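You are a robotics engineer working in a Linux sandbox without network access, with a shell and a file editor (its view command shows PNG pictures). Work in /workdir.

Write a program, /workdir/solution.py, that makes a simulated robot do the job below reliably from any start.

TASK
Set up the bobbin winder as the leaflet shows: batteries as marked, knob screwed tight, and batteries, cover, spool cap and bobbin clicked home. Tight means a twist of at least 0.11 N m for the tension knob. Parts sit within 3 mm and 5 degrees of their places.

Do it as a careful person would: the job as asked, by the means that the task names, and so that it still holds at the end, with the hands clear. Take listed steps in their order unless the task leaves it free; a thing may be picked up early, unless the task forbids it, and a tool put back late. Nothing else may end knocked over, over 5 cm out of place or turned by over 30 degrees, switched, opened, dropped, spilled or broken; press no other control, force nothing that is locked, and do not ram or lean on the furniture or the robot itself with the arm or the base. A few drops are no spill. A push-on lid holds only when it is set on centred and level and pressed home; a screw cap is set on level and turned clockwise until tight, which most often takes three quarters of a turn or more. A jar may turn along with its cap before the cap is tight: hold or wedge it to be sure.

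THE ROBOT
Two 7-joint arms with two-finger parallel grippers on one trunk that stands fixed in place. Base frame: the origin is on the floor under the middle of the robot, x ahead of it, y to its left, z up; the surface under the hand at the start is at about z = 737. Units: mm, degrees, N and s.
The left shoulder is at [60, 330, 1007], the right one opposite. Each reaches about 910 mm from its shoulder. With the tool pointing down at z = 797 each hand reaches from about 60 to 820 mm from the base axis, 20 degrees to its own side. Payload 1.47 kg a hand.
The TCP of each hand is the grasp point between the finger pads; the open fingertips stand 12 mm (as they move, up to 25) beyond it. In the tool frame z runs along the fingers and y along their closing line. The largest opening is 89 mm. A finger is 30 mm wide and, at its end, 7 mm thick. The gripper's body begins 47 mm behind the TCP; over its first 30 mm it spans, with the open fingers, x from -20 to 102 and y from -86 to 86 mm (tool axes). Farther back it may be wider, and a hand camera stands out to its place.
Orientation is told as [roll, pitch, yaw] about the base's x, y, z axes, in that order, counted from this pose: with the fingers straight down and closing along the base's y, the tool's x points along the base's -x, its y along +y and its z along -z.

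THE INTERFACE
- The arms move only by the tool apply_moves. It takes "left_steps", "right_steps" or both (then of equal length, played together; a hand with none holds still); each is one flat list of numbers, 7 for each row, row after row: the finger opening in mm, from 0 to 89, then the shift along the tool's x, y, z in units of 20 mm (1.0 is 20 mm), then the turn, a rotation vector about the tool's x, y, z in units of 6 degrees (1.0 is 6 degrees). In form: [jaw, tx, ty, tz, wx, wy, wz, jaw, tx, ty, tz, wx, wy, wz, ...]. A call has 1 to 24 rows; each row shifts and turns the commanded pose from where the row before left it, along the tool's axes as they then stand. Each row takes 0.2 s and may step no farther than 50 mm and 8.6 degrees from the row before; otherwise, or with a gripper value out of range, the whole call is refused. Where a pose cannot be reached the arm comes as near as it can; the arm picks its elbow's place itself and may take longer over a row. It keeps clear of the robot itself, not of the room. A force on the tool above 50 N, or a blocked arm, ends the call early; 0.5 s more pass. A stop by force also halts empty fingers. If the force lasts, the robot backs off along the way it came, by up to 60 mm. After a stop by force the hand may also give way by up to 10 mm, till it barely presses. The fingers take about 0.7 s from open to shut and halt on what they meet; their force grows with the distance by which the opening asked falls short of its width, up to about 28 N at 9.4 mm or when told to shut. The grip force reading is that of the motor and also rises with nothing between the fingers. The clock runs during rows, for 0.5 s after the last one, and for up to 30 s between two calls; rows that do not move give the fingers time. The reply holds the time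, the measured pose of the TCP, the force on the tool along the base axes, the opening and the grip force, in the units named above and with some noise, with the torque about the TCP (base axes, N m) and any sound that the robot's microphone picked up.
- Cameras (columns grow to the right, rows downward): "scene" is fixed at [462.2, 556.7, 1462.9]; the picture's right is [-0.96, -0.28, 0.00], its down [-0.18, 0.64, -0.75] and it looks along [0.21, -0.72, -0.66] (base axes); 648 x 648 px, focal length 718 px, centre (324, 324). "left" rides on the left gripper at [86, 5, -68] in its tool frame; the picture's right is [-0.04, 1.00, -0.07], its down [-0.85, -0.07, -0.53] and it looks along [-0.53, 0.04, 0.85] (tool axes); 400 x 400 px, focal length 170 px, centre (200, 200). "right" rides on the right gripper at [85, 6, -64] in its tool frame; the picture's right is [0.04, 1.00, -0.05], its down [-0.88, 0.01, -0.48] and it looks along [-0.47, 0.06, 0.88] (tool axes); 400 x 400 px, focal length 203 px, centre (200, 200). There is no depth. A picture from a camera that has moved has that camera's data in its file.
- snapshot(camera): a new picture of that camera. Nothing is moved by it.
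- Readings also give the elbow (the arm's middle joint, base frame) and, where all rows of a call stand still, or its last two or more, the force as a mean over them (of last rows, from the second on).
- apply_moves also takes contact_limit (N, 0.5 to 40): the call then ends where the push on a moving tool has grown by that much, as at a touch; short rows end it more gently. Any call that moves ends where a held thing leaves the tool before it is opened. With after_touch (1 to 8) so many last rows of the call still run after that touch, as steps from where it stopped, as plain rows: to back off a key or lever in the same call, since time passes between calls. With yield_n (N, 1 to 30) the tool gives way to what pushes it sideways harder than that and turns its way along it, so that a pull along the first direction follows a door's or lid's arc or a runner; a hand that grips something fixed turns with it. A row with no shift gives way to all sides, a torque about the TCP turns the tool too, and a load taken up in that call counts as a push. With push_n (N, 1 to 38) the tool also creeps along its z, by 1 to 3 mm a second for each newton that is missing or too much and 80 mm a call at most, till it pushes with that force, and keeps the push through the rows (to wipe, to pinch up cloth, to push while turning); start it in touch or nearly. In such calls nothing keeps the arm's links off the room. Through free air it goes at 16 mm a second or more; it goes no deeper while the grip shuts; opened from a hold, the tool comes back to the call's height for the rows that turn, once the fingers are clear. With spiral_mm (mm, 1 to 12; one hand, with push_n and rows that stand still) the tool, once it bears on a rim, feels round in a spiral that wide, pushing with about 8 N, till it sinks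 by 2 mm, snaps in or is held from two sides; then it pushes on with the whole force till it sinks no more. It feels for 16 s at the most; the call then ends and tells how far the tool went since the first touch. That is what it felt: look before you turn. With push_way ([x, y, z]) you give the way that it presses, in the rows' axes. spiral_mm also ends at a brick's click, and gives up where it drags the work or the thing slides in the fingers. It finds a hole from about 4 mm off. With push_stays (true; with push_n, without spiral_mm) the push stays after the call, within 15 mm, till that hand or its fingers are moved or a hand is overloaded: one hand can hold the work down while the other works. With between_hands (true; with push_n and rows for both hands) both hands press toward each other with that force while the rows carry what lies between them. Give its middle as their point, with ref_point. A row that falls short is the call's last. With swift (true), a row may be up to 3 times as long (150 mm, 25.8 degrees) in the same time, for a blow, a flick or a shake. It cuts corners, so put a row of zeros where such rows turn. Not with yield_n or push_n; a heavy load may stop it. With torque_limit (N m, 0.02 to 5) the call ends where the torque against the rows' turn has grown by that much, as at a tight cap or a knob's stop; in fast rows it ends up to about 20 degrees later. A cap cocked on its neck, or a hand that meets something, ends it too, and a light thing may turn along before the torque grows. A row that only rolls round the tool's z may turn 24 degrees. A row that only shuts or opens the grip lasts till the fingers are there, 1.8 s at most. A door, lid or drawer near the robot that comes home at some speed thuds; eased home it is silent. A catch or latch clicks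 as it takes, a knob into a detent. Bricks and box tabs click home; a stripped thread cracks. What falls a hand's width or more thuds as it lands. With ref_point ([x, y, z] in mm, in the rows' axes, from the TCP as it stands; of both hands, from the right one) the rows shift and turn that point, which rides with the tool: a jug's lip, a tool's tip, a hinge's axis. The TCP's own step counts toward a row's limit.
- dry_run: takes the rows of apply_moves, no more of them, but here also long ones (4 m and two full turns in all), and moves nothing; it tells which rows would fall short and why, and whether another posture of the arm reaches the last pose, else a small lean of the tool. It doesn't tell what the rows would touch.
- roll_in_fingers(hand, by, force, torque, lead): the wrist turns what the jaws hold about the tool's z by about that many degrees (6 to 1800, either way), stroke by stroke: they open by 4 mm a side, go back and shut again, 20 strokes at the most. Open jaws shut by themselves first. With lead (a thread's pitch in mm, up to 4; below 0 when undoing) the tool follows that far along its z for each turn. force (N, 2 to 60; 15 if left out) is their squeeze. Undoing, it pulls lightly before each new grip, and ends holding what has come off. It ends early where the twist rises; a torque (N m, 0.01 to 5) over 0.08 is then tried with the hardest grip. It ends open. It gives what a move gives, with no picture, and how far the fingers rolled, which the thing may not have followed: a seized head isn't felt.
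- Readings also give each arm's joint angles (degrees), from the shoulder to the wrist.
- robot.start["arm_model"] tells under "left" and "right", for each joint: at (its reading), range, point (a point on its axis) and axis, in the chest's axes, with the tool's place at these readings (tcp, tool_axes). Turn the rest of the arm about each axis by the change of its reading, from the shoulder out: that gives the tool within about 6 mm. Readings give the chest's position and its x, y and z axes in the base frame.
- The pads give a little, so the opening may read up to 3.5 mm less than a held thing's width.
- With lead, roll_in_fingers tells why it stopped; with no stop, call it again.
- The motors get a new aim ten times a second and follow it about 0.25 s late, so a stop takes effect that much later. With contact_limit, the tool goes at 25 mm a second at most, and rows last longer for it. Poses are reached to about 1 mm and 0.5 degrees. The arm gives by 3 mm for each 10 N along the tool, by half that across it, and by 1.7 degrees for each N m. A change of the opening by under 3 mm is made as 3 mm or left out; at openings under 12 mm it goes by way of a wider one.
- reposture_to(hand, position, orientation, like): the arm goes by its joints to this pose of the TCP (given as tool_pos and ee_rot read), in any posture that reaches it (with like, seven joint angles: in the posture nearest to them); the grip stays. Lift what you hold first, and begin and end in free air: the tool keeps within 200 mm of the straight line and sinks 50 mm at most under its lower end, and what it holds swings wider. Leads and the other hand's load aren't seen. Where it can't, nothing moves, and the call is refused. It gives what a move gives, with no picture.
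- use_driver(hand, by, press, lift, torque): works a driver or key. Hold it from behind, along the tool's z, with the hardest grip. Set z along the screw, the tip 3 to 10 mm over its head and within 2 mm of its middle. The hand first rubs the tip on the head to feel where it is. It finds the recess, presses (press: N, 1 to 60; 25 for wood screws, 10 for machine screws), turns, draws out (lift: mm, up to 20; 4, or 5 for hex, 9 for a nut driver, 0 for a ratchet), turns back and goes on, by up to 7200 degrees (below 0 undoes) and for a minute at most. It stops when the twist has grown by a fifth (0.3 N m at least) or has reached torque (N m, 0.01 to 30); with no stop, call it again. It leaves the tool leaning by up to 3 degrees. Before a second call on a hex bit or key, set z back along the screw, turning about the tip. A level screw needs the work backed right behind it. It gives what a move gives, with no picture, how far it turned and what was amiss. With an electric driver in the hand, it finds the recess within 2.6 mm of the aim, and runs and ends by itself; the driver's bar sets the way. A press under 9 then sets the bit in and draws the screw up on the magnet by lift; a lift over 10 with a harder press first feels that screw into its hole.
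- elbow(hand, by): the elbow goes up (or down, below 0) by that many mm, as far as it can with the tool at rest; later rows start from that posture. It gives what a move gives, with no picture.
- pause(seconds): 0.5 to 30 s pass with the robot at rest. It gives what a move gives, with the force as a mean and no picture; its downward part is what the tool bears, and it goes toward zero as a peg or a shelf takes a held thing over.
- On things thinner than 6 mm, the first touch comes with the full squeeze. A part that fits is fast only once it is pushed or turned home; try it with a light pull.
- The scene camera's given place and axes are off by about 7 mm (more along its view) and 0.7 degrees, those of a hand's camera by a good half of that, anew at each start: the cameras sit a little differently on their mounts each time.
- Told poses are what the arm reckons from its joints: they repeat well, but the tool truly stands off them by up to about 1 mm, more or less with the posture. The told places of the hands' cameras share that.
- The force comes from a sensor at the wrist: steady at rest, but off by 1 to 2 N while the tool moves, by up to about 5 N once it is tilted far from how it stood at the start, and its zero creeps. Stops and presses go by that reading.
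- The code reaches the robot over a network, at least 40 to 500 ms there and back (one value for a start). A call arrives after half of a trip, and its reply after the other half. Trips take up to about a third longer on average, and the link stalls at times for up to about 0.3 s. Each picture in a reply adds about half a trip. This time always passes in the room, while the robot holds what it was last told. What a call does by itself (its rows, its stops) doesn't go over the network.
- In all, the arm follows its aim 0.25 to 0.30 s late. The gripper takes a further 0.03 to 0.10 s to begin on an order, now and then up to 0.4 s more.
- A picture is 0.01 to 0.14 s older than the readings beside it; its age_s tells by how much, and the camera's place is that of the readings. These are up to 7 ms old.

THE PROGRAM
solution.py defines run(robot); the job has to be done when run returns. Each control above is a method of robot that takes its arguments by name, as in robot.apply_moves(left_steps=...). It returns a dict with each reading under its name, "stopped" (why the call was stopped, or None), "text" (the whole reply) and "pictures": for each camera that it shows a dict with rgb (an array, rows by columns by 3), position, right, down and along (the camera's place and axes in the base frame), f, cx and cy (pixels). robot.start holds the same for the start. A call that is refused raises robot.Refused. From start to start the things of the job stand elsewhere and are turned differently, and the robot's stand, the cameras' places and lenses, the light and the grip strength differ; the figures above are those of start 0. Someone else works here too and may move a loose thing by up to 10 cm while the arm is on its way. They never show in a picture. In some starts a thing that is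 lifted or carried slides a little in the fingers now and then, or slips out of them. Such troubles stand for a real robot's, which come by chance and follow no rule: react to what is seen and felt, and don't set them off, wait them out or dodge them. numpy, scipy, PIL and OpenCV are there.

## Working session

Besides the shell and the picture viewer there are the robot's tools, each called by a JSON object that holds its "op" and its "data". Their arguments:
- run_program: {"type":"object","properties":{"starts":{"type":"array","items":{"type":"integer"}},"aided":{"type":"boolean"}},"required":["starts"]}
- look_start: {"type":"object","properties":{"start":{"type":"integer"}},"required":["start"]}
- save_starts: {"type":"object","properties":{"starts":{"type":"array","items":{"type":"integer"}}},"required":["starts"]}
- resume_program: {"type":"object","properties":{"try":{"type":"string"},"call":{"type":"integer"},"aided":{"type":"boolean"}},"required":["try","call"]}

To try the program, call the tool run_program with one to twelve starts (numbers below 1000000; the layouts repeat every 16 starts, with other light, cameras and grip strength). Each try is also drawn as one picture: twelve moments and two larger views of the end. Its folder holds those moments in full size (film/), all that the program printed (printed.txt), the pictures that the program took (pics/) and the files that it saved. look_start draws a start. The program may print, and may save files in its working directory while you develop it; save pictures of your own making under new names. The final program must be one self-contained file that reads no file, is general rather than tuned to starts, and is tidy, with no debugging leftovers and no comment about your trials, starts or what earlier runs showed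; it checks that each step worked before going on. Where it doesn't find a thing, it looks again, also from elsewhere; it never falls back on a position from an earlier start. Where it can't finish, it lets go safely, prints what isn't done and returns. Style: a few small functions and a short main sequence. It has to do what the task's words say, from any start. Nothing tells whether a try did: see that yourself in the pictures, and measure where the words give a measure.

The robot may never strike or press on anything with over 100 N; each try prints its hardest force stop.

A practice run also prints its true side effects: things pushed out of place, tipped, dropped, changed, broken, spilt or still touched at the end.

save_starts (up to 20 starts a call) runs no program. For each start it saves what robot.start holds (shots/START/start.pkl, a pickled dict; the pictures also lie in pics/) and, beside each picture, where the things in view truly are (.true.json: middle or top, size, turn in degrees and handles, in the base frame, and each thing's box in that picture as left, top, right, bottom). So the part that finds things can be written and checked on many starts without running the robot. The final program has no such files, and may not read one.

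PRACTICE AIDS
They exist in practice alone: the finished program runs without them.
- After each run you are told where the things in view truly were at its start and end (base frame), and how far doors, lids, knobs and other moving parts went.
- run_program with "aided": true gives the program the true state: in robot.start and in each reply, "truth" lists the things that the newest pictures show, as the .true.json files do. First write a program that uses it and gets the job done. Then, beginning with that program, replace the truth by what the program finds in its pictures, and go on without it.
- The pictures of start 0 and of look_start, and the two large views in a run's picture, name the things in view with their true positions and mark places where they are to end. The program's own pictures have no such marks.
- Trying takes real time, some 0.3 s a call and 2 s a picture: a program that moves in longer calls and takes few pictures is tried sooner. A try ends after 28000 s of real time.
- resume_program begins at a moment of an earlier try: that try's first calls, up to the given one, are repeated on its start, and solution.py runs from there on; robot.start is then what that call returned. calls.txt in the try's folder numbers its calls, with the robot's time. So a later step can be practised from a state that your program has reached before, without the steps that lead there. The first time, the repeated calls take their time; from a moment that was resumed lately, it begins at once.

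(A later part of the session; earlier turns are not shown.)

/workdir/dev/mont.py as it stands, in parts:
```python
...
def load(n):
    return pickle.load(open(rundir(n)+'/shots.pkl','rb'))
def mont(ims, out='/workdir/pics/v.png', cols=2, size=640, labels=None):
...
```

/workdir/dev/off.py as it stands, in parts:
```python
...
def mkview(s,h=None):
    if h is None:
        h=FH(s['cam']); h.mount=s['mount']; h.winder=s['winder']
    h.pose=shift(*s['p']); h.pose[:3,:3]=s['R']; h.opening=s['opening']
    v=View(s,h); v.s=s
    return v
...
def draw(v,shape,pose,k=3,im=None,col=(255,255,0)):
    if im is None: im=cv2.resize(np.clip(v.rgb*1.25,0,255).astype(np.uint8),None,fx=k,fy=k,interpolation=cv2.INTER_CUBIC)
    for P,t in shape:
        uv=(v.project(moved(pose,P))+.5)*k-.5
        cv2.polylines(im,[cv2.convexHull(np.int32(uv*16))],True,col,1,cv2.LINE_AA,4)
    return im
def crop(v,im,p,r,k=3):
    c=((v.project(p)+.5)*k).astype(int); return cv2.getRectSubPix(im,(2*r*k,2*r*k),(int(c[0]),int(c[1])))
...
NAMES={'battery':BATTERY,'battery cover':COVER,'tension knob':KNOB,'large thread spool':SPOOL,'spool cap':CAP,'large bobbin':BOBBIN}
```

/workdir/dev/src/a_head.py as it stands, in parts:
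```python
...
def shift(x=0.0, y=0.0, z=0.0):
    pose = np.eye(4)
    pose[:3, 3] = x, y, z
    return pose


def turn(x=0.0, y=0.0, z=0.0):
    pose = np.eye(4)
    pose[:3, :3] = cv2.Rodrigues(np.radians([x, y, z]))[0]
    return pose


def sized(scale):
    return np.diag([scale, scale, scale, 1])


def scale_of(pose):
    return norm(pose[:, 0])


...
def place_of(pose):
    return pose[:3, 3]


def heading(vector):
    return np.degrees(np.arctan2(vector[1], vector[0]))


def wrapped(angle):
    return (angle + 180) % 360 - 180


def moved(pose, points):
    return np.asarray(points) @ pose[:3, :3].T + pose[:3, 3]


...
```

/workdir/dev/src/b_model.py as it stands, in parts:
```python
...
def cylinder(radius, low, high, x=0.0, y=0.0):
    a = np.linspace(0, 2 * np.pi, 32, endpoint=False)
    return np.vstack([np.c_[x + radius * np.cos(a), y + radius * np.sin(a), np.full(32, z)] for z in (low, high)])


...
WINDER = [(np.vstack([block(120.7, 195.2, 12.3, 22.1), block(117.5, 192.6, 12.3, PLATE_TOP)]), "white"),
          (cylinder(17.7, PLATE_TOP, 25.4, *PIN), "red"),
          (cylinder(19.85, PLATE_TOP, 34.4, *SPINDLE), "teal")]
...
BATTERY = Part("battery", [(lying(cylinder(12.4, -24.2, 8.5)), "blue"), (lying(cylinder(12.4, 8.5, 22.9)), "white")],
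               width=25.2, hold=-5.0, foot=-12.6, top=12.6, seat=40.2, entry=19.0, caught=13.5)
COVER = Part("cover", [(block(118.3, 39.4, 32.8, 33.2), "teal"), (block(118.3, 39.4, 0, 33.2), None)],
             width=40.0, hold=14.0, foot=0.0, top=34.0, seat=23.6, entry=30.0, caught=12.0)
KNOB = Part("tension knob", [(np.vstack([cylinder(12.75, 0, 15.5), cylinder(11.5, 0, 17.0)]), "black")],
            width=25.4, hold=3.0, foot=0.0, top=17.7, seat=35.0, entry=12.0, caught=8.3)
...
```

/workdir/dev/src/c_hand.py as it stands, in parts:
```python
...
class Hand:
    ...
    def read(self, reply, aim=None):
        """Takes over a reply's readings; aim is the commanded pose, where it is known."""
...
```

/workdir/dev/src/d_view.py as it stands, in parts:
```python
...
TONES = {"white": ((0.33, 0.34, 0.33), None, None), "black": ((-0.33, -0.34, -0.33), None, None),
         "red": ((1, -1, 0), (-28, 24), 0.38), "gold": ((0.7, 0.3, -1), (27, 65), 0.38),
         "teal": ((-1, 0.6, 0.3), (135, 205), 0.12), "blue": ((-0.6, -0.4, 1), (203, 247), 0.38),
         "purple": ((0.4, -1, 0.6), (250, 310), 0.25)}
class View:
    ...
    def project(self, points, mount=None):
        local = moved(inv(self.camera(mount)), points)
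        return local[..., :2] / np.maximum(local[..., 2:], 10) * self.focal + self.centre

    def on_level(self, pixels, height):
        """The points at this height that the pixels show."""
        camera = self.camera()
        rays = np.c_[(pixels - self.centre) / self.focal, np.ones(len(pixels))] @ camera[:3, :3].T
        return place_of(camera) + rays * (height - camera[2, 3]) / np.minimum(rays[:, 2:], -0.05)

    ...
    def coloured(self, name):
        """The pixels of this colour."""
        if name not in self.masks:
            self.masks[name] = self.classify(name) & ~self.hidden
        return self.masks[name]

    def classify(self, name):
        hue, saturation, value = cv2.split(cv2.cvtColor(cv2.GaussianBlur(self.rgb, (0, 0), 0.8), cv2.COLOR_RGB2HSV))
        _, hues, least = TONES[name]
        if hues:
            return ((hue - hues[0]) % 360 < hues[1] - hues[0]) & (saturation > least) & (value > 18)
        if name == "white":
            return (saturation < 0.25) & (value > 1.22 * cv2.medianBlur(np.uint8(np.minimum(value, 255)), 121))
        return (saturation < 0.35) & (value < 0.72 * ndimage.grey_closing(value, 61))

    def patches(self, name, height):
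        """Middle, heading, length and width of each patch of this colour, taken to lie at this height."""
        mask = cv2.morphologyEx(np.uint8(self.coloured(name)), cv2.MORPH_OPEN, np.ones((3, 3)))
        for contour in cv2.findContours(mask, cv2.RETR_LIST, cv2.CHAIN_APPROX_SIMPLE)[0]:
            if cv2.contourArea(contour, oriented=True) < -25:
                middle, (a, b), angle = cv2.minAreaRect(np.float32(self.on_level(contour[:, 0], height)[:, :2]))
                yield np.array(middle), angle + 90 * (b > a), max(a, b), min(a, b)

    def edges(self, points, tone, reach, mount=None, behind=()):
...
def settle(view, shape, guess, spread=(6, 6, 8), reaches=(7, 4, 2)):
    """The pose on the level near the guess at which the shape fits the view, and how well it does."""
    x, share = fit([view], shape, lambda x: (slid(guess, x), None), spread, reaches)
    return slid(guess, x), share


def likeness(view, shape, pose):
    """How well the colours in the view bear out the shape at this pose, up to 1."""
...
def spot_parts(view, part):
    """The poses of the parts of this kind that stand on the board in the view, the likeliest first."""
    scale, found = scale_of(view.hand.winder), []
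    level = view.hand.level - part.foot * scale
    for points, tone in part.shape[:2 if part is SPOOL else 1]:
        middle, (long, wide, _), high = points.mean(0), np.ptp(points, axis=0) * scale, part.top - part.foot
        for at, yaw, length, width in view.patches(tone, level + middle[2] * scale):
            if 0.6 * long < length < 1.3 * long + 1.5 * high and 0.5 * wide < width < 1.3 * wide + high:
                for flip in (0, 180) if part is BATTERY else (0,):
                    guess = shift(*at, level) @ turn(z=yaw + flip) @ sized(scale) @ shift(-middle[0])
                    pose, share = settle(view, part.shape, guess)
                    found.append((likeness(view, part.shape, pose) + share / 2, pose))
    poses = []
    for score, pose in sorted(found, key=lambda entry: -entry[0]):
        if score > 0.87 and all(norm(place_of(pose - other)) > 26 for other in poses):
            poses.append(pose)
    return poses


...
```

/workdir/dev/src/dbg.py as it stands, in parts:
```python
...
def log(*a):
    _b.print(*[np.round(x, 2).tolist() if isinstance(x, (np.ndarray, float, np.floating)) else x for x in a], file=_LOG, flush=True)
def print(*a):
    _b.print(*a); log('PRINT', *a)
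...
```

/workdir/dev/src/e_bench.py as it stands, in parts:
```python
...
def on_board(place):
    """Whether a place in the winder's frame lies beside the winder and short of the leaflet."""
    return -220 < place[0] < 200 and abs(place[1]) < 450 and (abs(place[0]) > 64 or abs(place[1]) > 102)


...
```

{"op": "run_program", "data": {"starts": [3,4,6,7,8,10,11,12,13,14,15], "aided": true}}

```text
start 3: the program ran to its end; ended at 596 s after 287 calls; force stops 0; side effects: none; picture: runs/013_start3/film.png
truly, at the start (base frame, mm): large thread spool middle [747.0, -170.0, 780.0], turned 9.0 degrees; battery middle [641.0, 229.0, 765.0], turned -174.0 degrees; battery middle [633.0, 313.0, 765.0], turned 6.0 degrees; battery cover middle [747.0, 274.0, 769.0], turned -68.0 degrees; tension knob middle [662.0, -159.0, 761.0], turned -59.0 degrees; spool cap middle [757.0, -244.0, 761.0], turned 87.0 degrees; large bobbin middle [650.0, -227.0, 758.0], turned 72.0 degrees; bobbin winder middle [642.0, 30.0, 799.0], turned -84.0 degrees; green-edged project board middle [660.0, 32.0, 749.0], turned -84.0 degrees
truly, at the end (base frame, mm): large thread spool middle [603.0, 97.0, 806.0], turned 34.0 degrees; battery cover middle [674.0, 33.0, 794.0], turned -85.0 degrees; tension knob middle [607.0, 30.0, 797.0], turned 20.0 degrees; spool cap middle [603.0, 97.0, 842.0], turned 137.0 degrees; large bobbin middle [618.0, -37.0, 798.0], turned 89.0 degrees; bobbin winder middle [642.0, 30.0, 799.0], turned -85.0 degrees; green-edged project board middle [661.0, 32.0, 749.0], turned -84.0 degrees

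start 4: the program ran to its end; ended at 338 s after 205 calls; force stops 0; side effects: none; picture: runs/013_start4/film.png
truly, at the start (base frame, mm): large thread spool middle [743.0, -180.0, 766.0], turned 168.0 degrees; battery middle [702.0, 223.0, 752.0], turned 175.0 degrees; battery middle [709.0, 306.0, 752.0], turned -5.0 degrees; battery cover middle [803.0, 251.0, 756.0], turned 12.0 degrees; tension knob middle [640.0, -157.0, 749.0], turned -26.0 degrees; spool cap middle [723.0, -231.0, 748.0], turned 100.0 degrees; large bobbin middle [608.0, -206.0, 745.0], turned -135.0 degrees; orange thread reel middle [534.0, 772.0, 749.0], turned -95.0 degrees; bobbin winder middle [664.0, 32.0, 783.0], turned -95.0 degrees; green-edged project board middle [684.0, 30.0, 737.0], turned -95.0 degrees
truly, at the end (base frame, mm): large thread spool middle [744.0, -180.0, 766.0], turned 168.0 degrees; battery cover middle [695.0, 29.0, 779.0], turned -95.0 degrees; tension knob middle [638.0, -92.0, 749.0], turned -29.0 degrees; spool cap middle [723.0, -232.0, 748.0], turned 100.0 degrees; large bobbin middle [608.0, -206.0, 745.0], turned -135.0 degrees; bobbin winder middle [665.0, 31.0, 783.0], turned -95.0 degrees; green-edged project board middle [684.0, 30.0, 737.0], turned -95.0 degrees; bobbin winder leaflet middle [962.0, -32.0, 864.0], turned -94.0 degrees
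FAILED stopped in row 6 (right hand): the held thing left the tool; the commanded pose is now the measured one

start 6: the program ran to its end; ended at 615 s after 306 calls; force stops 0; side effects: none; picture: runs/013_start6/film.png
truly, at the start (base frame, mm): large thread spool middle [739.0, -205.0, 768.0], turned 166.0 degrees; battery middle [714.0, 196.0, 754.0], turned -9.0 degrees; battery middle [725.0, 279.0, 754.0], turned -7.0 degrees; battery cover middle [821.0, 219.0, 758.0], turned 68.0 degrees; tension knob middle [617.0, -185.0, 750.0], turned -142.0 degrees; spool cap middle [712.0, -291.0, 749.0], turned -61.0 degrees; large bobbin middle [608.0, -265.0, 746.0], turned -20.0 degrees; orange thread reel middle [566.0, 749.0, 750.0], turned -97.0 degrees; case middle [775.0, 748.0, 758.0], turned -97.0 degrees
truly, at the end (base frame, mm): large thread spool middle [650.0, 77.0, 793.0], turned -168.0 degrees; battery cover middle [704.0, 1.0, 782.0], turned 83.0 degrees; tension knob middle [640.0, 12.0, 784.0], turned 97.0 degrees; spool cap middle [650.0, 77.0, 829.0], turned -34.0 degrees; large bobbin middle [610.0, -241.0, 746.0], turned -22.0 degrees; bobbin winder middle [673.0, 5.0, 787.0], turned -97.0 degrees; green-edged project board middle [691.0, 3.0, 738.0], turned -97.0 degrees; pattern binder middle [851.0, -538.0, 882.0], turned -90.0 degrees; bobbin winder leaflet middle [977.0, 4.0, 865.0], turned -98.0 degrees
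FAILED stopped in row 4 (right hand): the held thing left the tool; the commanded pose is now the measured one

start 7: the program ran to its end; ended at 140 s after 82 calls; force stops 0; side effects: bw cell1 is still touched; picture: runs/013_start7/film.png
truly, at the start (base frame, mm): large thread spool middle [722.0, -263.0, 783.0], turned 56.0 degrees; battery middle [656.0, 153.0, 769.0], turned 1.0 degrees; battery middle [655.0, 241.0, 769.0], turned 1.0 degrees; battery cover middle [736.0, 213.0, 773.0], turned -107.0 degrees; tension knob middle [640.0, -227.0, 765.0], turned 174.0 degrees; spool cap middle [734.0, -352.0, 765.0], turned 122.0 degrees; large bobbin middle [654.0, -309.0, 762.0], turned 3.0 degrees; orange thread reel middle [432.0, 672.0, 766.0], turned -89.0 degrees; case middle [640.0, 699.0, 773.0], turned -89.0 degrees
truly, at the end (base frame, mm): large thread spool middle [722.0, -263.0, 783.0], turned 56.0 degrees; battery middle [671.0, -77.0, 796.0], turned -89.0 degrees; battery middle [672.0, -25.0, 829.0], turned -89.0 degrees; battery cover middle [736.0, 213.0, 773.0], turned -107.0 degrees; tension knob middle [640.0, -227.0, 765.0], turned 174.0 degrees; spool cap middle [734.0, -352.0, 765.0], turned 122.0 degrees; large bobbin middle [654.0, -309.0, 762.0], turned 3.0 degrees; bobbin winder middle [640.0, -51.0, 802.0], turned -89.0 degrees; green-edged project board middle [659.0, -51.0, 754.0], turned -89.0 degrees; bobbin winder leaflet middle [934.0, -136.0, 880.0], turned -92.0 degrees
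FAILED the winder has been moved

start 8: the program ran to its end; ended at 654 s after 325 calls; force stops 0; side effects: none; picture: runs/013_start8/film.png
truly, at the start (base frame, mm): large thread spool middle [754.0, -207.0, 767.0], turned 102.0 degrees; battery middle [747.0, 181.0, 753.0], turned -8.0 degrees; battery middle [760.0, 264.0, 753.0], turned -10.0 degrees; battery cover middle [847.0, 195.0, 757.0], turned -95.0 degrees; tension knob middle [643.0, -194.0, 749.0], turned -21.0 degrees; spool cap middle [728.0, -288.0, 748.0], turned -179.0 degrees; large bobbin middle [637.0, -259.0, 745.0], turned 14.0 degrees; orange thread reel middle [616.0, 737.0, 750.0], turned -99.0 degrees
truly, at the end (base frame, mm): large thread spool middle [678.0, 64.0, 794.0], turned 124.0 degrees; battery cover middle [730.0, -16.0, 782.0], turned -99.0 degrees; tension knob middle [665.0, -3.0, 784.0], turned 114.0 degrees; spool cap middle [678.0, 64.0, 831.0], turned -154.0 degrees; large bobbin middle [658.0, -70.0, 786.0], turned 31.0 degrees; bobbin winder middle [699.0, -11.0, 787.0], turned -99.0 degrees

start 10: the program ran to its end; ended at 718 s after 361 calls; force stops 0; side effects: none; picture: runs/013_start10/film.png
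truly, at the start (base frame, mm): large thread spool middle [763.0, -209.0, 766.0], turned 70.0 degrees; battery middle [745.0, 211.0, 751.0], turned 173.0 degrees; battery middle [756.0, 299.0, 751.0], turned 173.0 degrees; battery cover middle [844.0, 254.0, 756.0], turned -146.0 degrees; tension knob middle [680.0, -183.0, 747.0], turned -67.0 degrees; spool cap middle [775.0, -268.0, 747.0], turned -176.0 degrees; large bobbin middle [631.0, -272.0, 744.0], turned -93.0 degrees; orange thread reel middle [593.0, 752.0, 748.0], turned -97.0 degrees
truly, at the end (base frame, mm): large thread spool middle [680.0, 80.0, 792.0], turned 94.0 degrees; battery cover middle [734.0, 3.0, 780.0], turned 83.0 degrees; tension knob middle [669.0, 14.0, 782.0], turned 86.0 degrees; spool cap middle [680.0, 80.0, 828.0], turned -172.0 degrees; large bobbin middle [665.0, -53.0, 784.0], turned -83.0 degrees

start 11: the program ran to its end; ended at 641 s after 272 calls; force stops 0; side effects: none; picture: runs/013_start11/film.png
truly, at the start (base frame, mm): large thread spool middle [730.0, -153.0, 768.0], turned -126.0 degrees; battery middle [643.0, 232.0, 753.0], turned -175.0 degrees; battery middle [636.0, 318.0, 753.0], turned -175.0 degrees; battery cover middle [737.0, 278.0, 758.0], turned -171.0 degrees; tension knob middle [620.0, -160.0, 750.0], turned -84.0 degrees; spool cap middle [764.0, -217.0, 749.0], turned 139.0 degrees; large bobbin middle [627.0, -239.0, 746.0], turned -154.0 degrees; orange thread reel middle [384.0, 734.0, 750.0], turned -85.0 degrees; case middle [590.0, 776.0, 758.0], turned -85.0 degrees; bobbin winder middle [640.0, 27.0, 788.0], turned -85.0 degrees
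truly, at the end (base frame, mm): large thread spool middle [602.0, 95.0, 795.0], turned -103.0 degrees; battery cover middle [672.0, 29.0, 782.0], turned 95.0 degrees; tension knob middle [606.0, 27.0, 785.0], turned -64.0 degrees; spool cap middle [602.0, 95.0, 832.0], turned 163.0 degrees; large bobbin middle [615.0, -40.0, 787.0], turned -125.0 degrees; bobbin winder middle [640.0, 27.0, 788.0], turned -85.0 degrees; green-edged project board middle [660.0, 29.0, 738.0], turned -85.0 degrees

start 12: the program ran to its end; ended at 89 s after 45 calls; force stops 0; side effects: bw cell0 is still touched; picture: runs/013_start12/film.png
truly, at the start (base frame, mm): large thread spool middle [711.0, -307.0, 777.0], turned 19.0 degrees; battery middle [740.0, 77.0, 762.0], turned 169.0 degrees; battery middle [756.0, 159.0, 762.0], turned 170.0 degrees; battery cover middle [843.0, 123.0, 766.0], turned 42.0 degrees; tension knob middle [641.0, -268.0, 758.0], turned 132.0 degrees; spool cap middle [698.0, -376.0, 757.0], turned 26.0 degrees; large bobbin middle [621.0, -389.0, 754.0], turned -75.0 degrees; orange thread reel middle [631.0, 640.0, 757.0], turned -101.0 degrees; bobbin winder middle [683.0, -110.0, 797.0], turned -101.0 degrees; case middle [840.0, 623.0, 767.0], turned -101.0 degrees; green-edged project board middle [701.0, -114.0, 745.0], turned -101.0 degrees
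truly, at the end (base frame, mm): large thread spool middle [711.0, -307.0, 777.0], turned 19.0 degrees; battery middle [711.0, -146.0, 825.0], turned -101.0 degrees; battery middle [756.0, 159.0, 762.0], turned 170.0 degrees; battery cover middle [843.0, 123.0, 766.0], turned 42.0 degrees; tension knob middle [641.0, -268.0, 758.0], turned 132.0 degrees; spool cap middle [698.0, -376.0, 757.0], turned 26.0 degrees; large bobbin middle [621.0, -389.0, 754.0], turned -75.0 degrees; bobbin winder middle [683.0, -110.0, 797.0], turned -101.0 degrees; green-edged project board middle [701.0, -114.0, 745.0], turned -101.0 degrees; bobbin winder leaflet middle [970.0, -206.0, 872.0], turned -99.0 degrees
FAILED the winder has been moved

start 13: the program ran to its end; ended at 135 s after 84 calls; force stops 0; side effects: none; picture: runs/013_start13/film.png
truly, at the start (base frame, mm): large thread spool middle [684.0, -242.0, 769.0], turned -154.0 degrees; battery middle [631.0, 168.0, 754.0], turned -1.0 degrees; battery middle [618.0, 256.0, 754.0], turned 175.0 degrees; battery cover middle [737.0, 185.0, 759.0], turned 132.0 degrees; tension knob middle [567.0, -235.0, 750.0], turned -74.0 degrees; spool cap middle [696.0, -350.0, 750.0], turned -62.0 degrees; large bobbin middle [592.0, -287.0, 747.0], turned -135.0 degrees; orange thread reel middle [425.0, 693.0, 750.0], turned -91.0 degrees; bobbin winder middle [607.0, -37.0, 788.0], turned -91.0 degrees; case middle [634.0, 713.0, 761.0], turned -91.0 degrees; green-edged project board middle [627.0, -37.0, 739.0], turned -91.0 degrees
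truly, at the end (base frame, mm): large thread spool middle [684.0, -242.0, 769.0], turned -154.0 degrees; battery middle [535.0, 264.0, 754.0], turned 177.0 degrees; battery cover middle [737.0, 185.0, 759.0], turned 132.0 degrees; tension knob middle [567.0, -235.0, 750.0], turned -74.0 degrees; spool cap middle [696.0, -350.0, 750.0], turned -62.0 degrees; large bobbin middle [592.0, -287.0, 747.0], turned -135.0 degrees; bobbin winder middle [607.0, -37.0, 788.0], turned -91.0 degrees; green-edged project board middle [627.0, -37.0, 739.0], turned -91.0 degrees
FAILED stopped in row 7 (left hand): the held thing left the tool; the commanded pose is now the measured one

start 14: the program ran to its end; ended at 381 s after 216 calls; force stops 0; side effects: none; picture: runs/013_start14/film.png
truly, at the start (base frame, mm): large thread spool middle [729.0, -199.0, 772.0], turned 4.0 degrees; battery middle [650.0, 211.0, 756.0], turned -177.0 degrees; battery middle [645.0, 297.0, 756.0], turned -177.0 degrees; battery cover middle [723.0, 247.0, 761.0], turned 95.0 degrees; tension knob middle [639.0, -196.0, 752.0], turned 85.0 degrees; spool cap middle [749.0, -287.0, 752.0], turned 36.0 degrees; large bobbin middle [639.0, -237.0, 749.0], turned -57.0 degrees; orange thread reel middle [402.0, 720.0, 752.0], turned -87.0 degrees; case middle [608.0, 757.0, 762.0], turned -87.0 degrees; bobbin winder middle [643.0, 7.0, 792.0], turned -87.0 degrees
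truly, at the end (base frame, mm): large thread spool middle [730.0, -199.0, 772.0], turned 4.0 degrees; battery cover middle [678.0, 8.0, 787.0], turned 93.0 degrees; tension knob middle [623.0, -128.0, 752.0], turned 89.0 degrees; spool cap middle [750.0, -288.0, 752.0], turned 36.0 degrees; large bobbin middle [640.0, -238.0, 749.0], turned -57.0 degrees; bobbin winder middle [644.0, 6.0, 792.0], turned -87.0 degrees; green-edged project board middle [663.0, 8.0, 740.0], turned -87.0 degrees; tomato pincushion middle [909.0, 488.0, 756.0], turned 120.0 degrees; bobbin winder leaflet middle [939.0, -35.0, 867.0], turned -88.0 degrees
FAILED the tension knob is not to be found

start 15: the program ran to its end; ended at 135 s after 79 calls; force stops 0; side effects: none; picture: runs/013_start15/film.png
truly, at the start (base frame, mm): large thread spool middle [710.0, -294.0, 778.0], turned -143.0 degrees; battery middle [668.0, 106.0, 765.0], turned 177.0 degrees; battery middle [673.0, 191.0, 765.0], turned -3.0 degrees; battery cover middle [762.0, 158.0, 769.0], turned 174.0 degrees; tension knob middle [620.0, -352.0, 761.0], turned 84.0 degrees; spool cap middle [694.0, -361.0, 761.0], turned -52.0 degrees; large bobbin middle [625.0, -281.0, 758.0], turned -160.0 degrees; orange thread reel middle [482.0, 644.0, 762.0], turned -93.0 degrees; bobbin winder middle [637.0, -91.0, 796.0], turned -93.0 degrees; case middle [691.0, 657.0, 770.0], turned -93.0 degrees; green-edged project board middle [655.0, -93.0, 750.0], turned -93.0 degrees
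truly, at the end (base frame, mm): large thread spool middle [710.0, -294.0, 778.0], turned -143.0 degrees; battery middle [665.0, -119.0, 791.0], turned -93.0 degrees; battery middle [669.0, 37.0, 765.0], turned -59.0 degrees; battery cover middle [762.0, 158.0, 769.0], turned 174.0 degrees; tension knob middle [620.0, -352.0, 761.0], turned 84.0 degrees; spool cap middle [694.0, -361.0, 761.0], turned -52.0 degrees; large bobbin middle [625.0, -281.0, 758.0], turned -160.0 degrees; bobbin winder middle [637.0, -91.0, 796.0], turned -93.0 degrees; green-edged project board middle [656.0, -92.0, 750.0], turned -93.0 degrees; bobbin winder leaflet middle [939.0, -151.0, 877.0], turned -95.0 degrees
FAILED stopped in row 10 (left hand): the held thing left the tool; the commanded pose is now the measured one
```

```bash
cd /workdir
cat > dev/summ.py <<'E'
import sys,re,glob
for d in sorted(glob.glob(f'/workdir/runs/{int(sys.argv[1]):03d}_start*'),key=lambda s:int(s.split('start')[-1])):
    if len(sys.argv)>2 and d.split('start')[-1] not in sys.argv[2:]: continue
    out=[d.split('_')[-1]]
    for l in open(d+'/log.txt'):
        v=lambda k=0: [round(float(x),1) for x in re.findall(r'\[([^]]*)\]',l)[k].split(',')]
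        if l.startswith('====='): out.append('\n  '+l.split()[-1][:4])
        elif l.startswith('plan'): out.append(l.split()[1][0].upper()+str(round(float(l.split()[2]))))
        elif l.startswith('TRUE') and max(map(abs,v()[:2]))>2.4: out.append('T'+str(v()).replace(' ',''))
        elif l.startswith('winder') and float(l.split()[-1])<.7: out.append('w'+l.split()[-1])
        elif l.startswith('hover') and float(l.split()[-1])<.6: out.append('h'+l.split()[-1])
        elif l.startswith('touch at'): out.append(f't{v()[2]}')
        elif l.startswith('spiral'): out.append('S'+str(v()).replace(' ',''))
        elif l.startswith('down at'): out.append(f'd{v()[2]}')
        elif l.startswith('pressed'): out.append(f'p{v()[2]}')
        elif l.startswith('knob at'): out.append(f'k{v()[2]}')
        elif l.startswith(('PRINT','TROUBLE','REFUSED','NOTE')): out.append('<'+l.strip()[:100]+'>')
        if 'heard:' in l: out.append('*'+l.split('heard:')[1].split()[0])
    print(' '.join(out) if len(sys.argv)>2 else ' '.join(out).replace('\n ','|'))
E
python3 dev/summ.py 13
```

```text
start3 | batt L5 t8.3 d7.5 *snap p-0.6 | batt L6 t8.4 d7.2 *snap p-0.3 | cove L4 T[-0.0,3.2,0.1] t16.5 d1.4 *snap p0.6 | knob R2 h0.07 T[-58.3,25.7,-1.8] R2 R2 t5.7 d5.5 k2.9 k0.2 k0.3 | spoo R2 t0.3 d0.3 | cap R3 t10.1 d1.1 *snap p0.5 | bobb R2 t1.8 d1.6 *snap p0.4
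start4 | batt L7 t8.3 d7.8 *snap p-0.8 | batt L6 t7.0 d6.0 *snap p-0.7 | cove L6 t1.1 d1.0 *snap p0.7 | knob R2 <PRINT FAILED stopped in row 6 (right hand): the held thing left the tool; the commanded pose is now >
start6 | batt L7 t8.3 d6.7 *snap p-0.4 | batt L6 t7.6 d6.3 *snap p-0.4 | cove L14 h0.59 t2.1 d1.4 *snap p0.9 | knob R2 w0.66 t6.1 d6.0 k3.3 k1.0 k0.2 | spoo R4 t32.3 d0.3 | cap R5 t1.2 d1.1 *snap p0.4 | bobb R2 <PRINT FAILED stopped in row 4 (right hand): the held thing left the tool; the commanded pose is now >
start7 | batt L7 w0.69 t8.2 d7.8 *snap p-0.5 | batt L6 w0.57 <PRINT FAILED the winder has been moved>
start8 | batt L7 t8.9 d7.1 *snap p-0.9 | batt L6 t8.2 d7.2 *snap p-0.8 | cove L14 t16.3 d1.3 *snap p0.8 | knob R2 t5.2 d5.2 k2.9 k1.0 k0.4 | spoo R4 t0.1 d0.1 | cap R5 t1.1 d0.9 *snap p0.2 | bobb R2 t1.6 d1.5 *snap p0.4
start10 | batt L8 t8.6 d7.7 *snap p-0.3 | batt L7 t8.1 d7.6 *snap p-0.5 | cove L12 t26.3 d7.2 *snap p0.5 | knob R2 T[2.6,-0.0,0.4] T[2.8,0.2,0.9] T[2.6,0.3,0.9] t8.4 S[-1.1,-0.2,5.2] d5.2 k2.7 k0.4 k0.3 | spoo R4 h0.0 T[31.4,59.9,1.1] R4 R4 t0.3 d0.2 | cap R5 t1.8 d1.5 *snap p0.1 | bobb R2 t12.9 d1.3 *snap p0.3
start11 | batt L6 t9.3 d8.3 *snap p-0.3 | batt L5 t8.2 d7.6 *snap p-0.1 | cove L6 t1.5 d1.2 *snap p0.1 | knob R2 t4.8 d4.7 k1.5 k-0.4 | spoo R2 t0.5 d0.5 | cap R5 T[0.9,-2.5,0.2] t9.5 d1.0 *snap p-0.1 | bobb R2 t11.1 d1.0 w0.67 *snap p0.2
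start12 | batt L12 w0.56 <PRINT FAILED the winder has been moved>
start13 | batt L5 t8.4 d7.6 *snap p-0.3 | batt L6 h0.16 T[-86.9,3.3,-0.2] L6 L6 <PRINT FAILED stopped in row 7 (left hand): the held thing left the tool; the commanded pose is now t>
start14 | batt L6 t9.1 d7.6 *snap p0.7 | batt L5 t9.3 d8.4 *snap p-0.4 | cove L4 t1.5 d1.3 *snap p1.0 | knob R3 h0.28 T[-10.9,58.4,-0.5] R3 <PRINT FAILED the tension knob is not to be found>
start15 | batt R8 t7.3 d6.2 *snap p0.5 | batt L8 <PRINT FAILED stopped in row 10 (left hand): the held thing left the tool; the commanded pose is now >
```

```bash
cd /workdir/dev && cat > t.py <<'E'
from off import *
ims=[];lab=[]
for r in ('13:7','13:12'):
    s=load(r)[-1]; v=mkview(s); p,sh=settle(v,WINDER,s['winder'],(4,4,3),(8,4,2)); ims.append(draw(v,WINDER,p)); lab.append(f'{r} {sh:.2f}')
S=load('13:14')
for s in S[-10:-9]+S[-8:-7]:
    v=mkview(s); im=np.clip(v.rgb*1.25,0,255).astype(np.uint8); ims.append(im.copy()); im[v.coloured('black')]=(255,255,0); ims.append(im); lab+=['14','']
mont(ims,cols=3,size=520,labels=lab)
E
python3 t.py
```

```text
(no output)
```

View /workdir/pics/v.png

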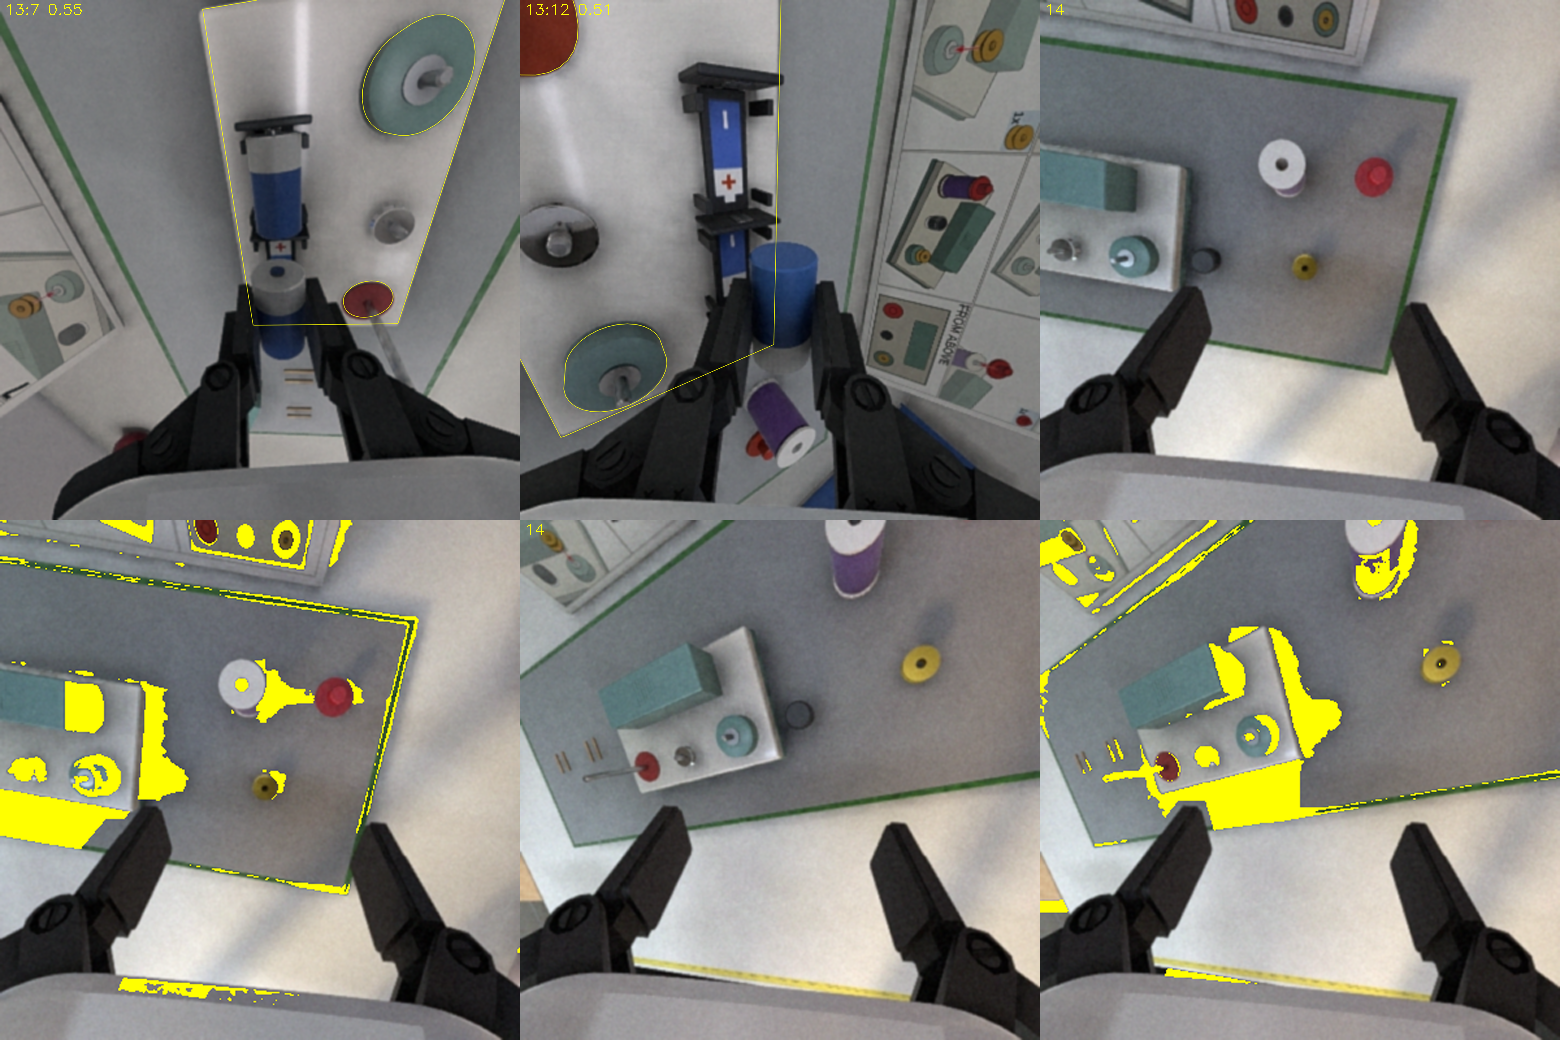

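```bash
cd /workdir/dev && python3 - <<'E'
p='/workdir/dev/src/d_view.py'; s=open(p).read()
s=s.replace('''        return (saturation < 0.35) & (value < 0.72 * ndimage.grey_closing(value, 61))
''','''        ring = [np.roll(value, step, (0, 1)) for step in np.int32(cylinder(27, 0, 0)[:32:2, :2])]
        return (saturation < 0.35) & (value < 0.8 * np.sort(ring, axis=0)[5])
''')
s=s.replace("    poses = []\n    for score","    view.dbg = found\n    poses = []\n    for score")
open(p,'w').write(s)
E
cat > det.py <<'E'
from off import *
from multiprocessing import Pool
names=[n for n in NAMES if any(a in n for a in sys.argv[2].split(','))] if len(sys.argv)>2 else list(NAMES)
def one(d):
    st={n:[] for n in names}; fp={n:[] for n in names}; bad=[]
    S=pickle.load(open(d+'/shots.pkl','rb')); r=d.split('/')[-1].replace('_start',':').lstrip('0')
    for i,s in enumerate(S):
        if not s['tag'].startswith('look_at') or 'gauge' in s['tag'] or 'winder' in s['tag'] or not s['truth']: continue
        v=mkview(s); w=s['winder']
        for name in names:
            part=NAMES[name]; spot_parts(v,part); F=[(a,p) for a,p in v.dbg if on_board(place_of(inv(w)@p))]
            T=[t for t in s['truth'] if t['name']==name]
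            for t in T:
                c=np.array(t['centre']); uv=v.project(c)
                if uv.min()<45 or uv[0]>355 or uv[1]>205 or not on_board(moved(inv(w),c)): continue
                ok=[(a,norm(place_of(p)[:2]-c[:2]),p) for a,p in F if norm(place_of(p)[:2]-c[:2])<15]
                b=max(ok,key=lambda e:e[0]) if ok else (0,0,None)
                st[name].append(b[:2])
                if b[0]<1.0 or b[1]>3.5: bad.append((crop(v,draw(v,part.shape if ok else [],b[2]),c,60),f'{r} {i} {name[-6:]} {b[0]:.2f} {b[1]:.1f}'))
            for a,p in F:
                if a>.8 and all(norm(place_of(p)[:2]-t['centre'][:2])>26 for t in T):
                    fp[name].append(a)
                    if a>.87: bad.append((crop(v,draw(v,part.shape,p,col=(255,0,0)),place_of(p),60),f'FP {r} {i} {name[-6:]} {a:.2f}'))
    return st,fp,bad
R=Pool(4).map(one,[d for n in sys.argv[1].split(',') for d in glob.glob(f'/workdir/runs/{int(n):03d}_*')])
for n in names:
    a=np.array([x for r in R for x in r[0][n]]); print(n,len(a),np.percentile(a[:,0],[0,5,25,50]),np.percentile(a[:,1],[50,90,100]),'FP',np.sort([x for r in R for x in r[1][n]])[::-1][:8])
bad=[b for r in R for b in r[2]]; print(len(bad))
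if bad: mont([b[0] for b in bad[:24]],cols=6,size=240,labels=[b[1] for b in bad])
E
nproc; python3 det.py 12,13
```

```text
2
battery 61 [1.24 1.28 1.32 1.35] [0.72 1.17 1.5 ] FP []
battery cover 50 [0.77 1.19 1.25 1.3 ] [0.94 2.46 7.85] FP []
tension knob 20 [0.   0.   1.37 1.39] [0.72 1.92 2.64] FP [1.08 1.   0.96 0.95 0.94 0.91 0.87 0.84]
large thread spool 34 [1.16 1.2  1.26 1.3 ] [1.19 2.16 3.01] FP [1.1  1.08 1.01 0.99 0.88 0.88 0.86 0.85]
spool cap 44 [1.25 1.32 1.37 1.4 ] [1.3  2.59 3.26] FP []
large bobbin 22 [1.36 1.41 1.44 1.49] [0.99 1.52 2.28] FP []
19
```

View /workdir/pics/v.png

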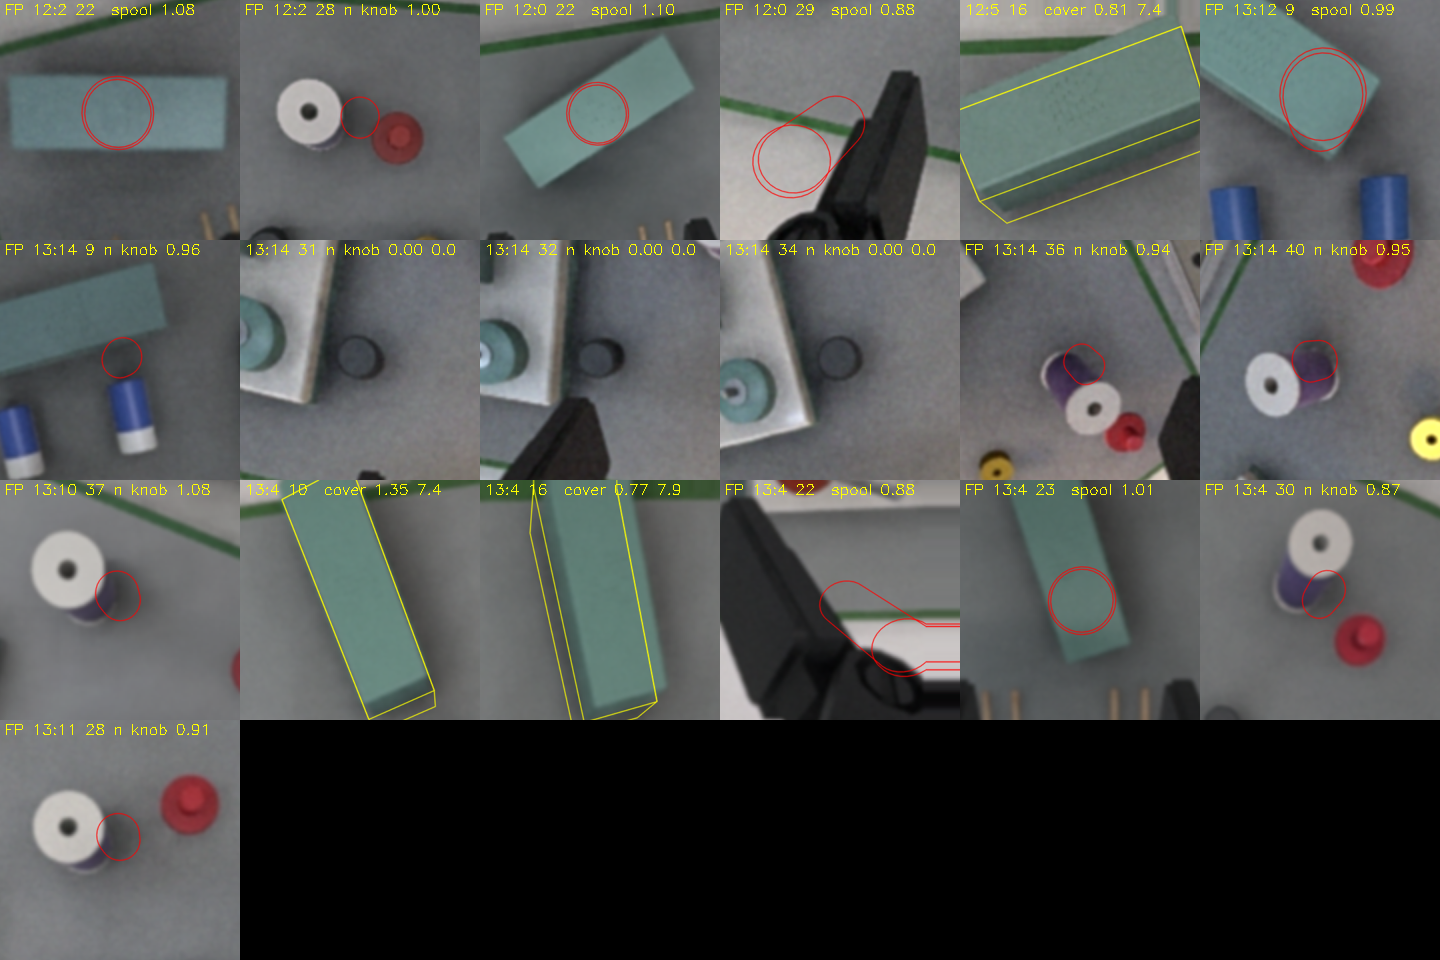

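```bash
cd /workdir/dev && python3 - <<'E'
p='/workdir/dev/src/d_view.py'; s=open(p).read()
s=s.replace('''        return (saturation < 0.35) & (value < 0.8 * np.sort(ring, axis=0)[5])
''','''        dark = (saturation < 0.35) & (value < 0.8 * np.sort(ring, axis=0)[4]) & ~self.coloured("purple")
        return ndimage.binary_opening(dark, cv2.getStructuringElement(cv2.MORPH_ELLIPSE, (11, 11)))
''')
s=s.replace('''            return (saturation < 0.25) & (value > 1.22 * cv2.medianBlur(np.uint8(np.minimum(value, 255)), 121))
''','''            bright = value > 1.22 * cv2.medianBlur(np.uint8(np.minimum(value, 255)), 121)
            return (saturation < 0.25) & bright & ~self.coloured("teal")
''')
s=s.replace("likeness(view, part.shape, pose) + share / 2","(likeness(view, part.shape, pose) + share) / 2").replace("score > 0.87","score > 0.65")
open(p,'w').write(s)
E
sed -i 's/b\[0\]<1.0/b[0]<.75/; s/a>.8 and/a>.55 and/; s/a>.87/a>.65/' det.py; python3 det.py 12,13
```

```text
battery 61 [0.83 0.86 0.88 0.91] [0.72 1.17 1.5 ] FP []
battery cover 50 [0.46 0.73 0.77 0.81] [0.94 2.46 7.85] FP []
tension knob 20 [0.   0.39 0.94 0.96] [ 0.83  3.32 10.92] FP [0.76 0.64 0.57 0.56]
large thread spool 34 [0.79 0.83 0.87 0.89] [1.19 2.16 3.01] FP []
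spool cap 44 [0.88 0.91 0.93 0.95] [1.3  2.59 3.26] FP []
large bobbin 22 [0.93 0.95 0.97 0.99] [0.99 1.52 2.28] FP []
12
```

View /workdir/pics/v.png

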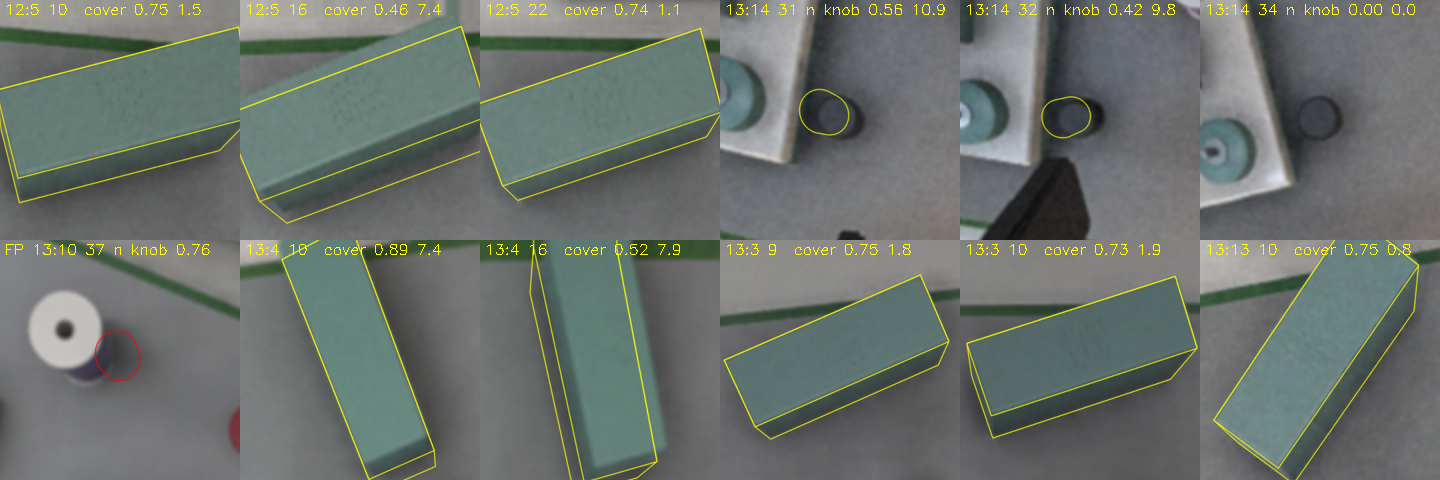

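```bash
cd /workdir/dev && python3 - <<'E'
p='/workdir/dev/src/d_view.py'; s=open(p).read()
s=s.replace('''        for contour in cv2.findContours(mask, cv2.RETR_LIST, cv2.CHAIN_APPROX_SIMPLE)[0]:
            if cv2.contourArea(contour, oriented=True) < -25:
                middle, (a, b), angle = cv2.minAreaRect(np.float32(self.on_level(contour[:, 0], height)[:, :2]))
                yield np.array(middle), angle + 90 * (b > a), max(a, b), min(a, b)
''','''        borders = [contour[:, 0] for contour in cv2.findContours(mask, cv2.RETR_LIST, cv2.CHAIN_APPROX_SIMPLE)[0]
                   if cv2.contourArea(contour, oriented=True) < -25]
        if name == "black":   # shadows run into dark patches, so round outlines count too
            grey = np.uint8(np.minimum(1.5 * self.rgb.mean(2), 255))
            circles = cv2.HoughCircles(grey, cv2.HOUGH_GRADIENT, 1, 7, param1=40, param2=13, minRadius=6, maxRadius=19)
            borders += [cylinder(r, 0, 0, x, y)[:, :2] for x, y, r in ([] if circles is None else circles[0])
                        if mask[int(y), int(x)]]
        for border in borders:
            middle, (a, b), angle = cv2.minAreaRect(np.float32(self.on_level(border, height)[:, :2]))
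            yield np.array(middle), angle + 90 * (b > a), max(a, b), min(a, b)
''')
s=s.replace("pose, share = settle(view, part.shape, guess)\n","pose, share = settle(view, part.shape, guess, reaches=(3, 2) if part is KNOB else (9, 6, 4, 2))\n")
open(p,'w').write(s)
E
python3 det.py 12,13 knob
cat > hov.py <<'E'
from off import *
rng=np.random.default_rng(0)
D={n:[] for n in NAMES}
for d in [d for n in sys.argv[1].split(',') for d in glob.glob(f'/workdir/runs/{int(n):03d}_*')]:
    S=pickle.load(open(d+'/shots.pkl','rb')); W=None
    for i,s in enumerate(S):
        W=([t for t in s['truth'] if t['name']=='bobbin winder']+[W])[0]
        if not s['tag'].startswith('pick_up'): continue
        v=mkview(s); at=moved(v.tool,(0,0,70)); t=min([t for t in s['truth'] if t['name'] in NAMES],key=lambda t:norm(at[:2]-t['centre'][:2]))
        if norm(at[:2]-t['centre'][:2])>18: continue
        part=NAMES[t['name']]; w=s['winder']; sc=scale_of(w); off=place_of(w)[:2]-W['centre'][:2]
        D[t['name']].append((v,shift(*(t['centre'][:2]+off),w[2,3]-part.foot*sc)@turn(z=t['yaw'])@sized(sc),d.split('/')[-1]))
def ev(name,reaches=(7,4,2),show=False):
    part=NAMES[name]; E=[]; ims=[]
    for v,P,d in D[name]:
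        p,sh=settle(v,part.shape,shift(*rng.normal(0,1,2))@P,(3,3,2 if part in (BATTERY,COVER) else .01),reaches)
        a=heading(v.tool[:,0]); E.append([*moved(turn(z=-a),place_of(p-P))[:2],wrapped(heading(p[:,0])-heading(P[:,0])),sh])
        if show: ims.append(crop(v,draw(v,part.shape[:1],p),place_of(p),90 if part is COVER else 35))
    E=np.array(E); print(name,len(E),'mean',E.mean(0),'sd',E.std(0),'minshare',E[:,3].min().round(2))
    if show: mont(ims[:12],cols=6,size=260,labels=[str(e[:2]) for e in E])
if __name__=='__main__':
    for n in NAMES: ev(n); ev(n,(4,2))
    for mix in ((-1,.8,.3),(-1,1.0,.3),(-1,1.3,.3)):
        TONES['teal']=(mix,*TONES['teal'][1:]); print(mix); ev('battery cover'); ev('battery cover',(4,2))
    ev('tension knob',show=True)
E
python3 hov.py 12,13
```

```text
tension knob 20 [0.48 0.62 0.94 0.96] [ 0.91 10.47 12.21] FP [0.74 0.65 0.65 0.59 0.57 0.56 0.55]
5Traceback (most recent call last):
  File "/workdir/dev/hov.py", line 9, in <module>
    v=mkview(s); at=moved(v.tool,(0,0,70)); t=min([t for t in s['truth'] if t['name'] in NAMES],key=lambda t:norm(at[:2]-t['centre'][:2]))
                                              ~~~^^^^^^^^^^^^^^^^^^^^^^^^^^^^^^^^^^^^^^^^^^^^^^^^^^^^^^^^^^^^^^^^^^^^^^^^^^^^^^^^^^^^^^^^^
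ValueError: min() iterable argument is empty
```

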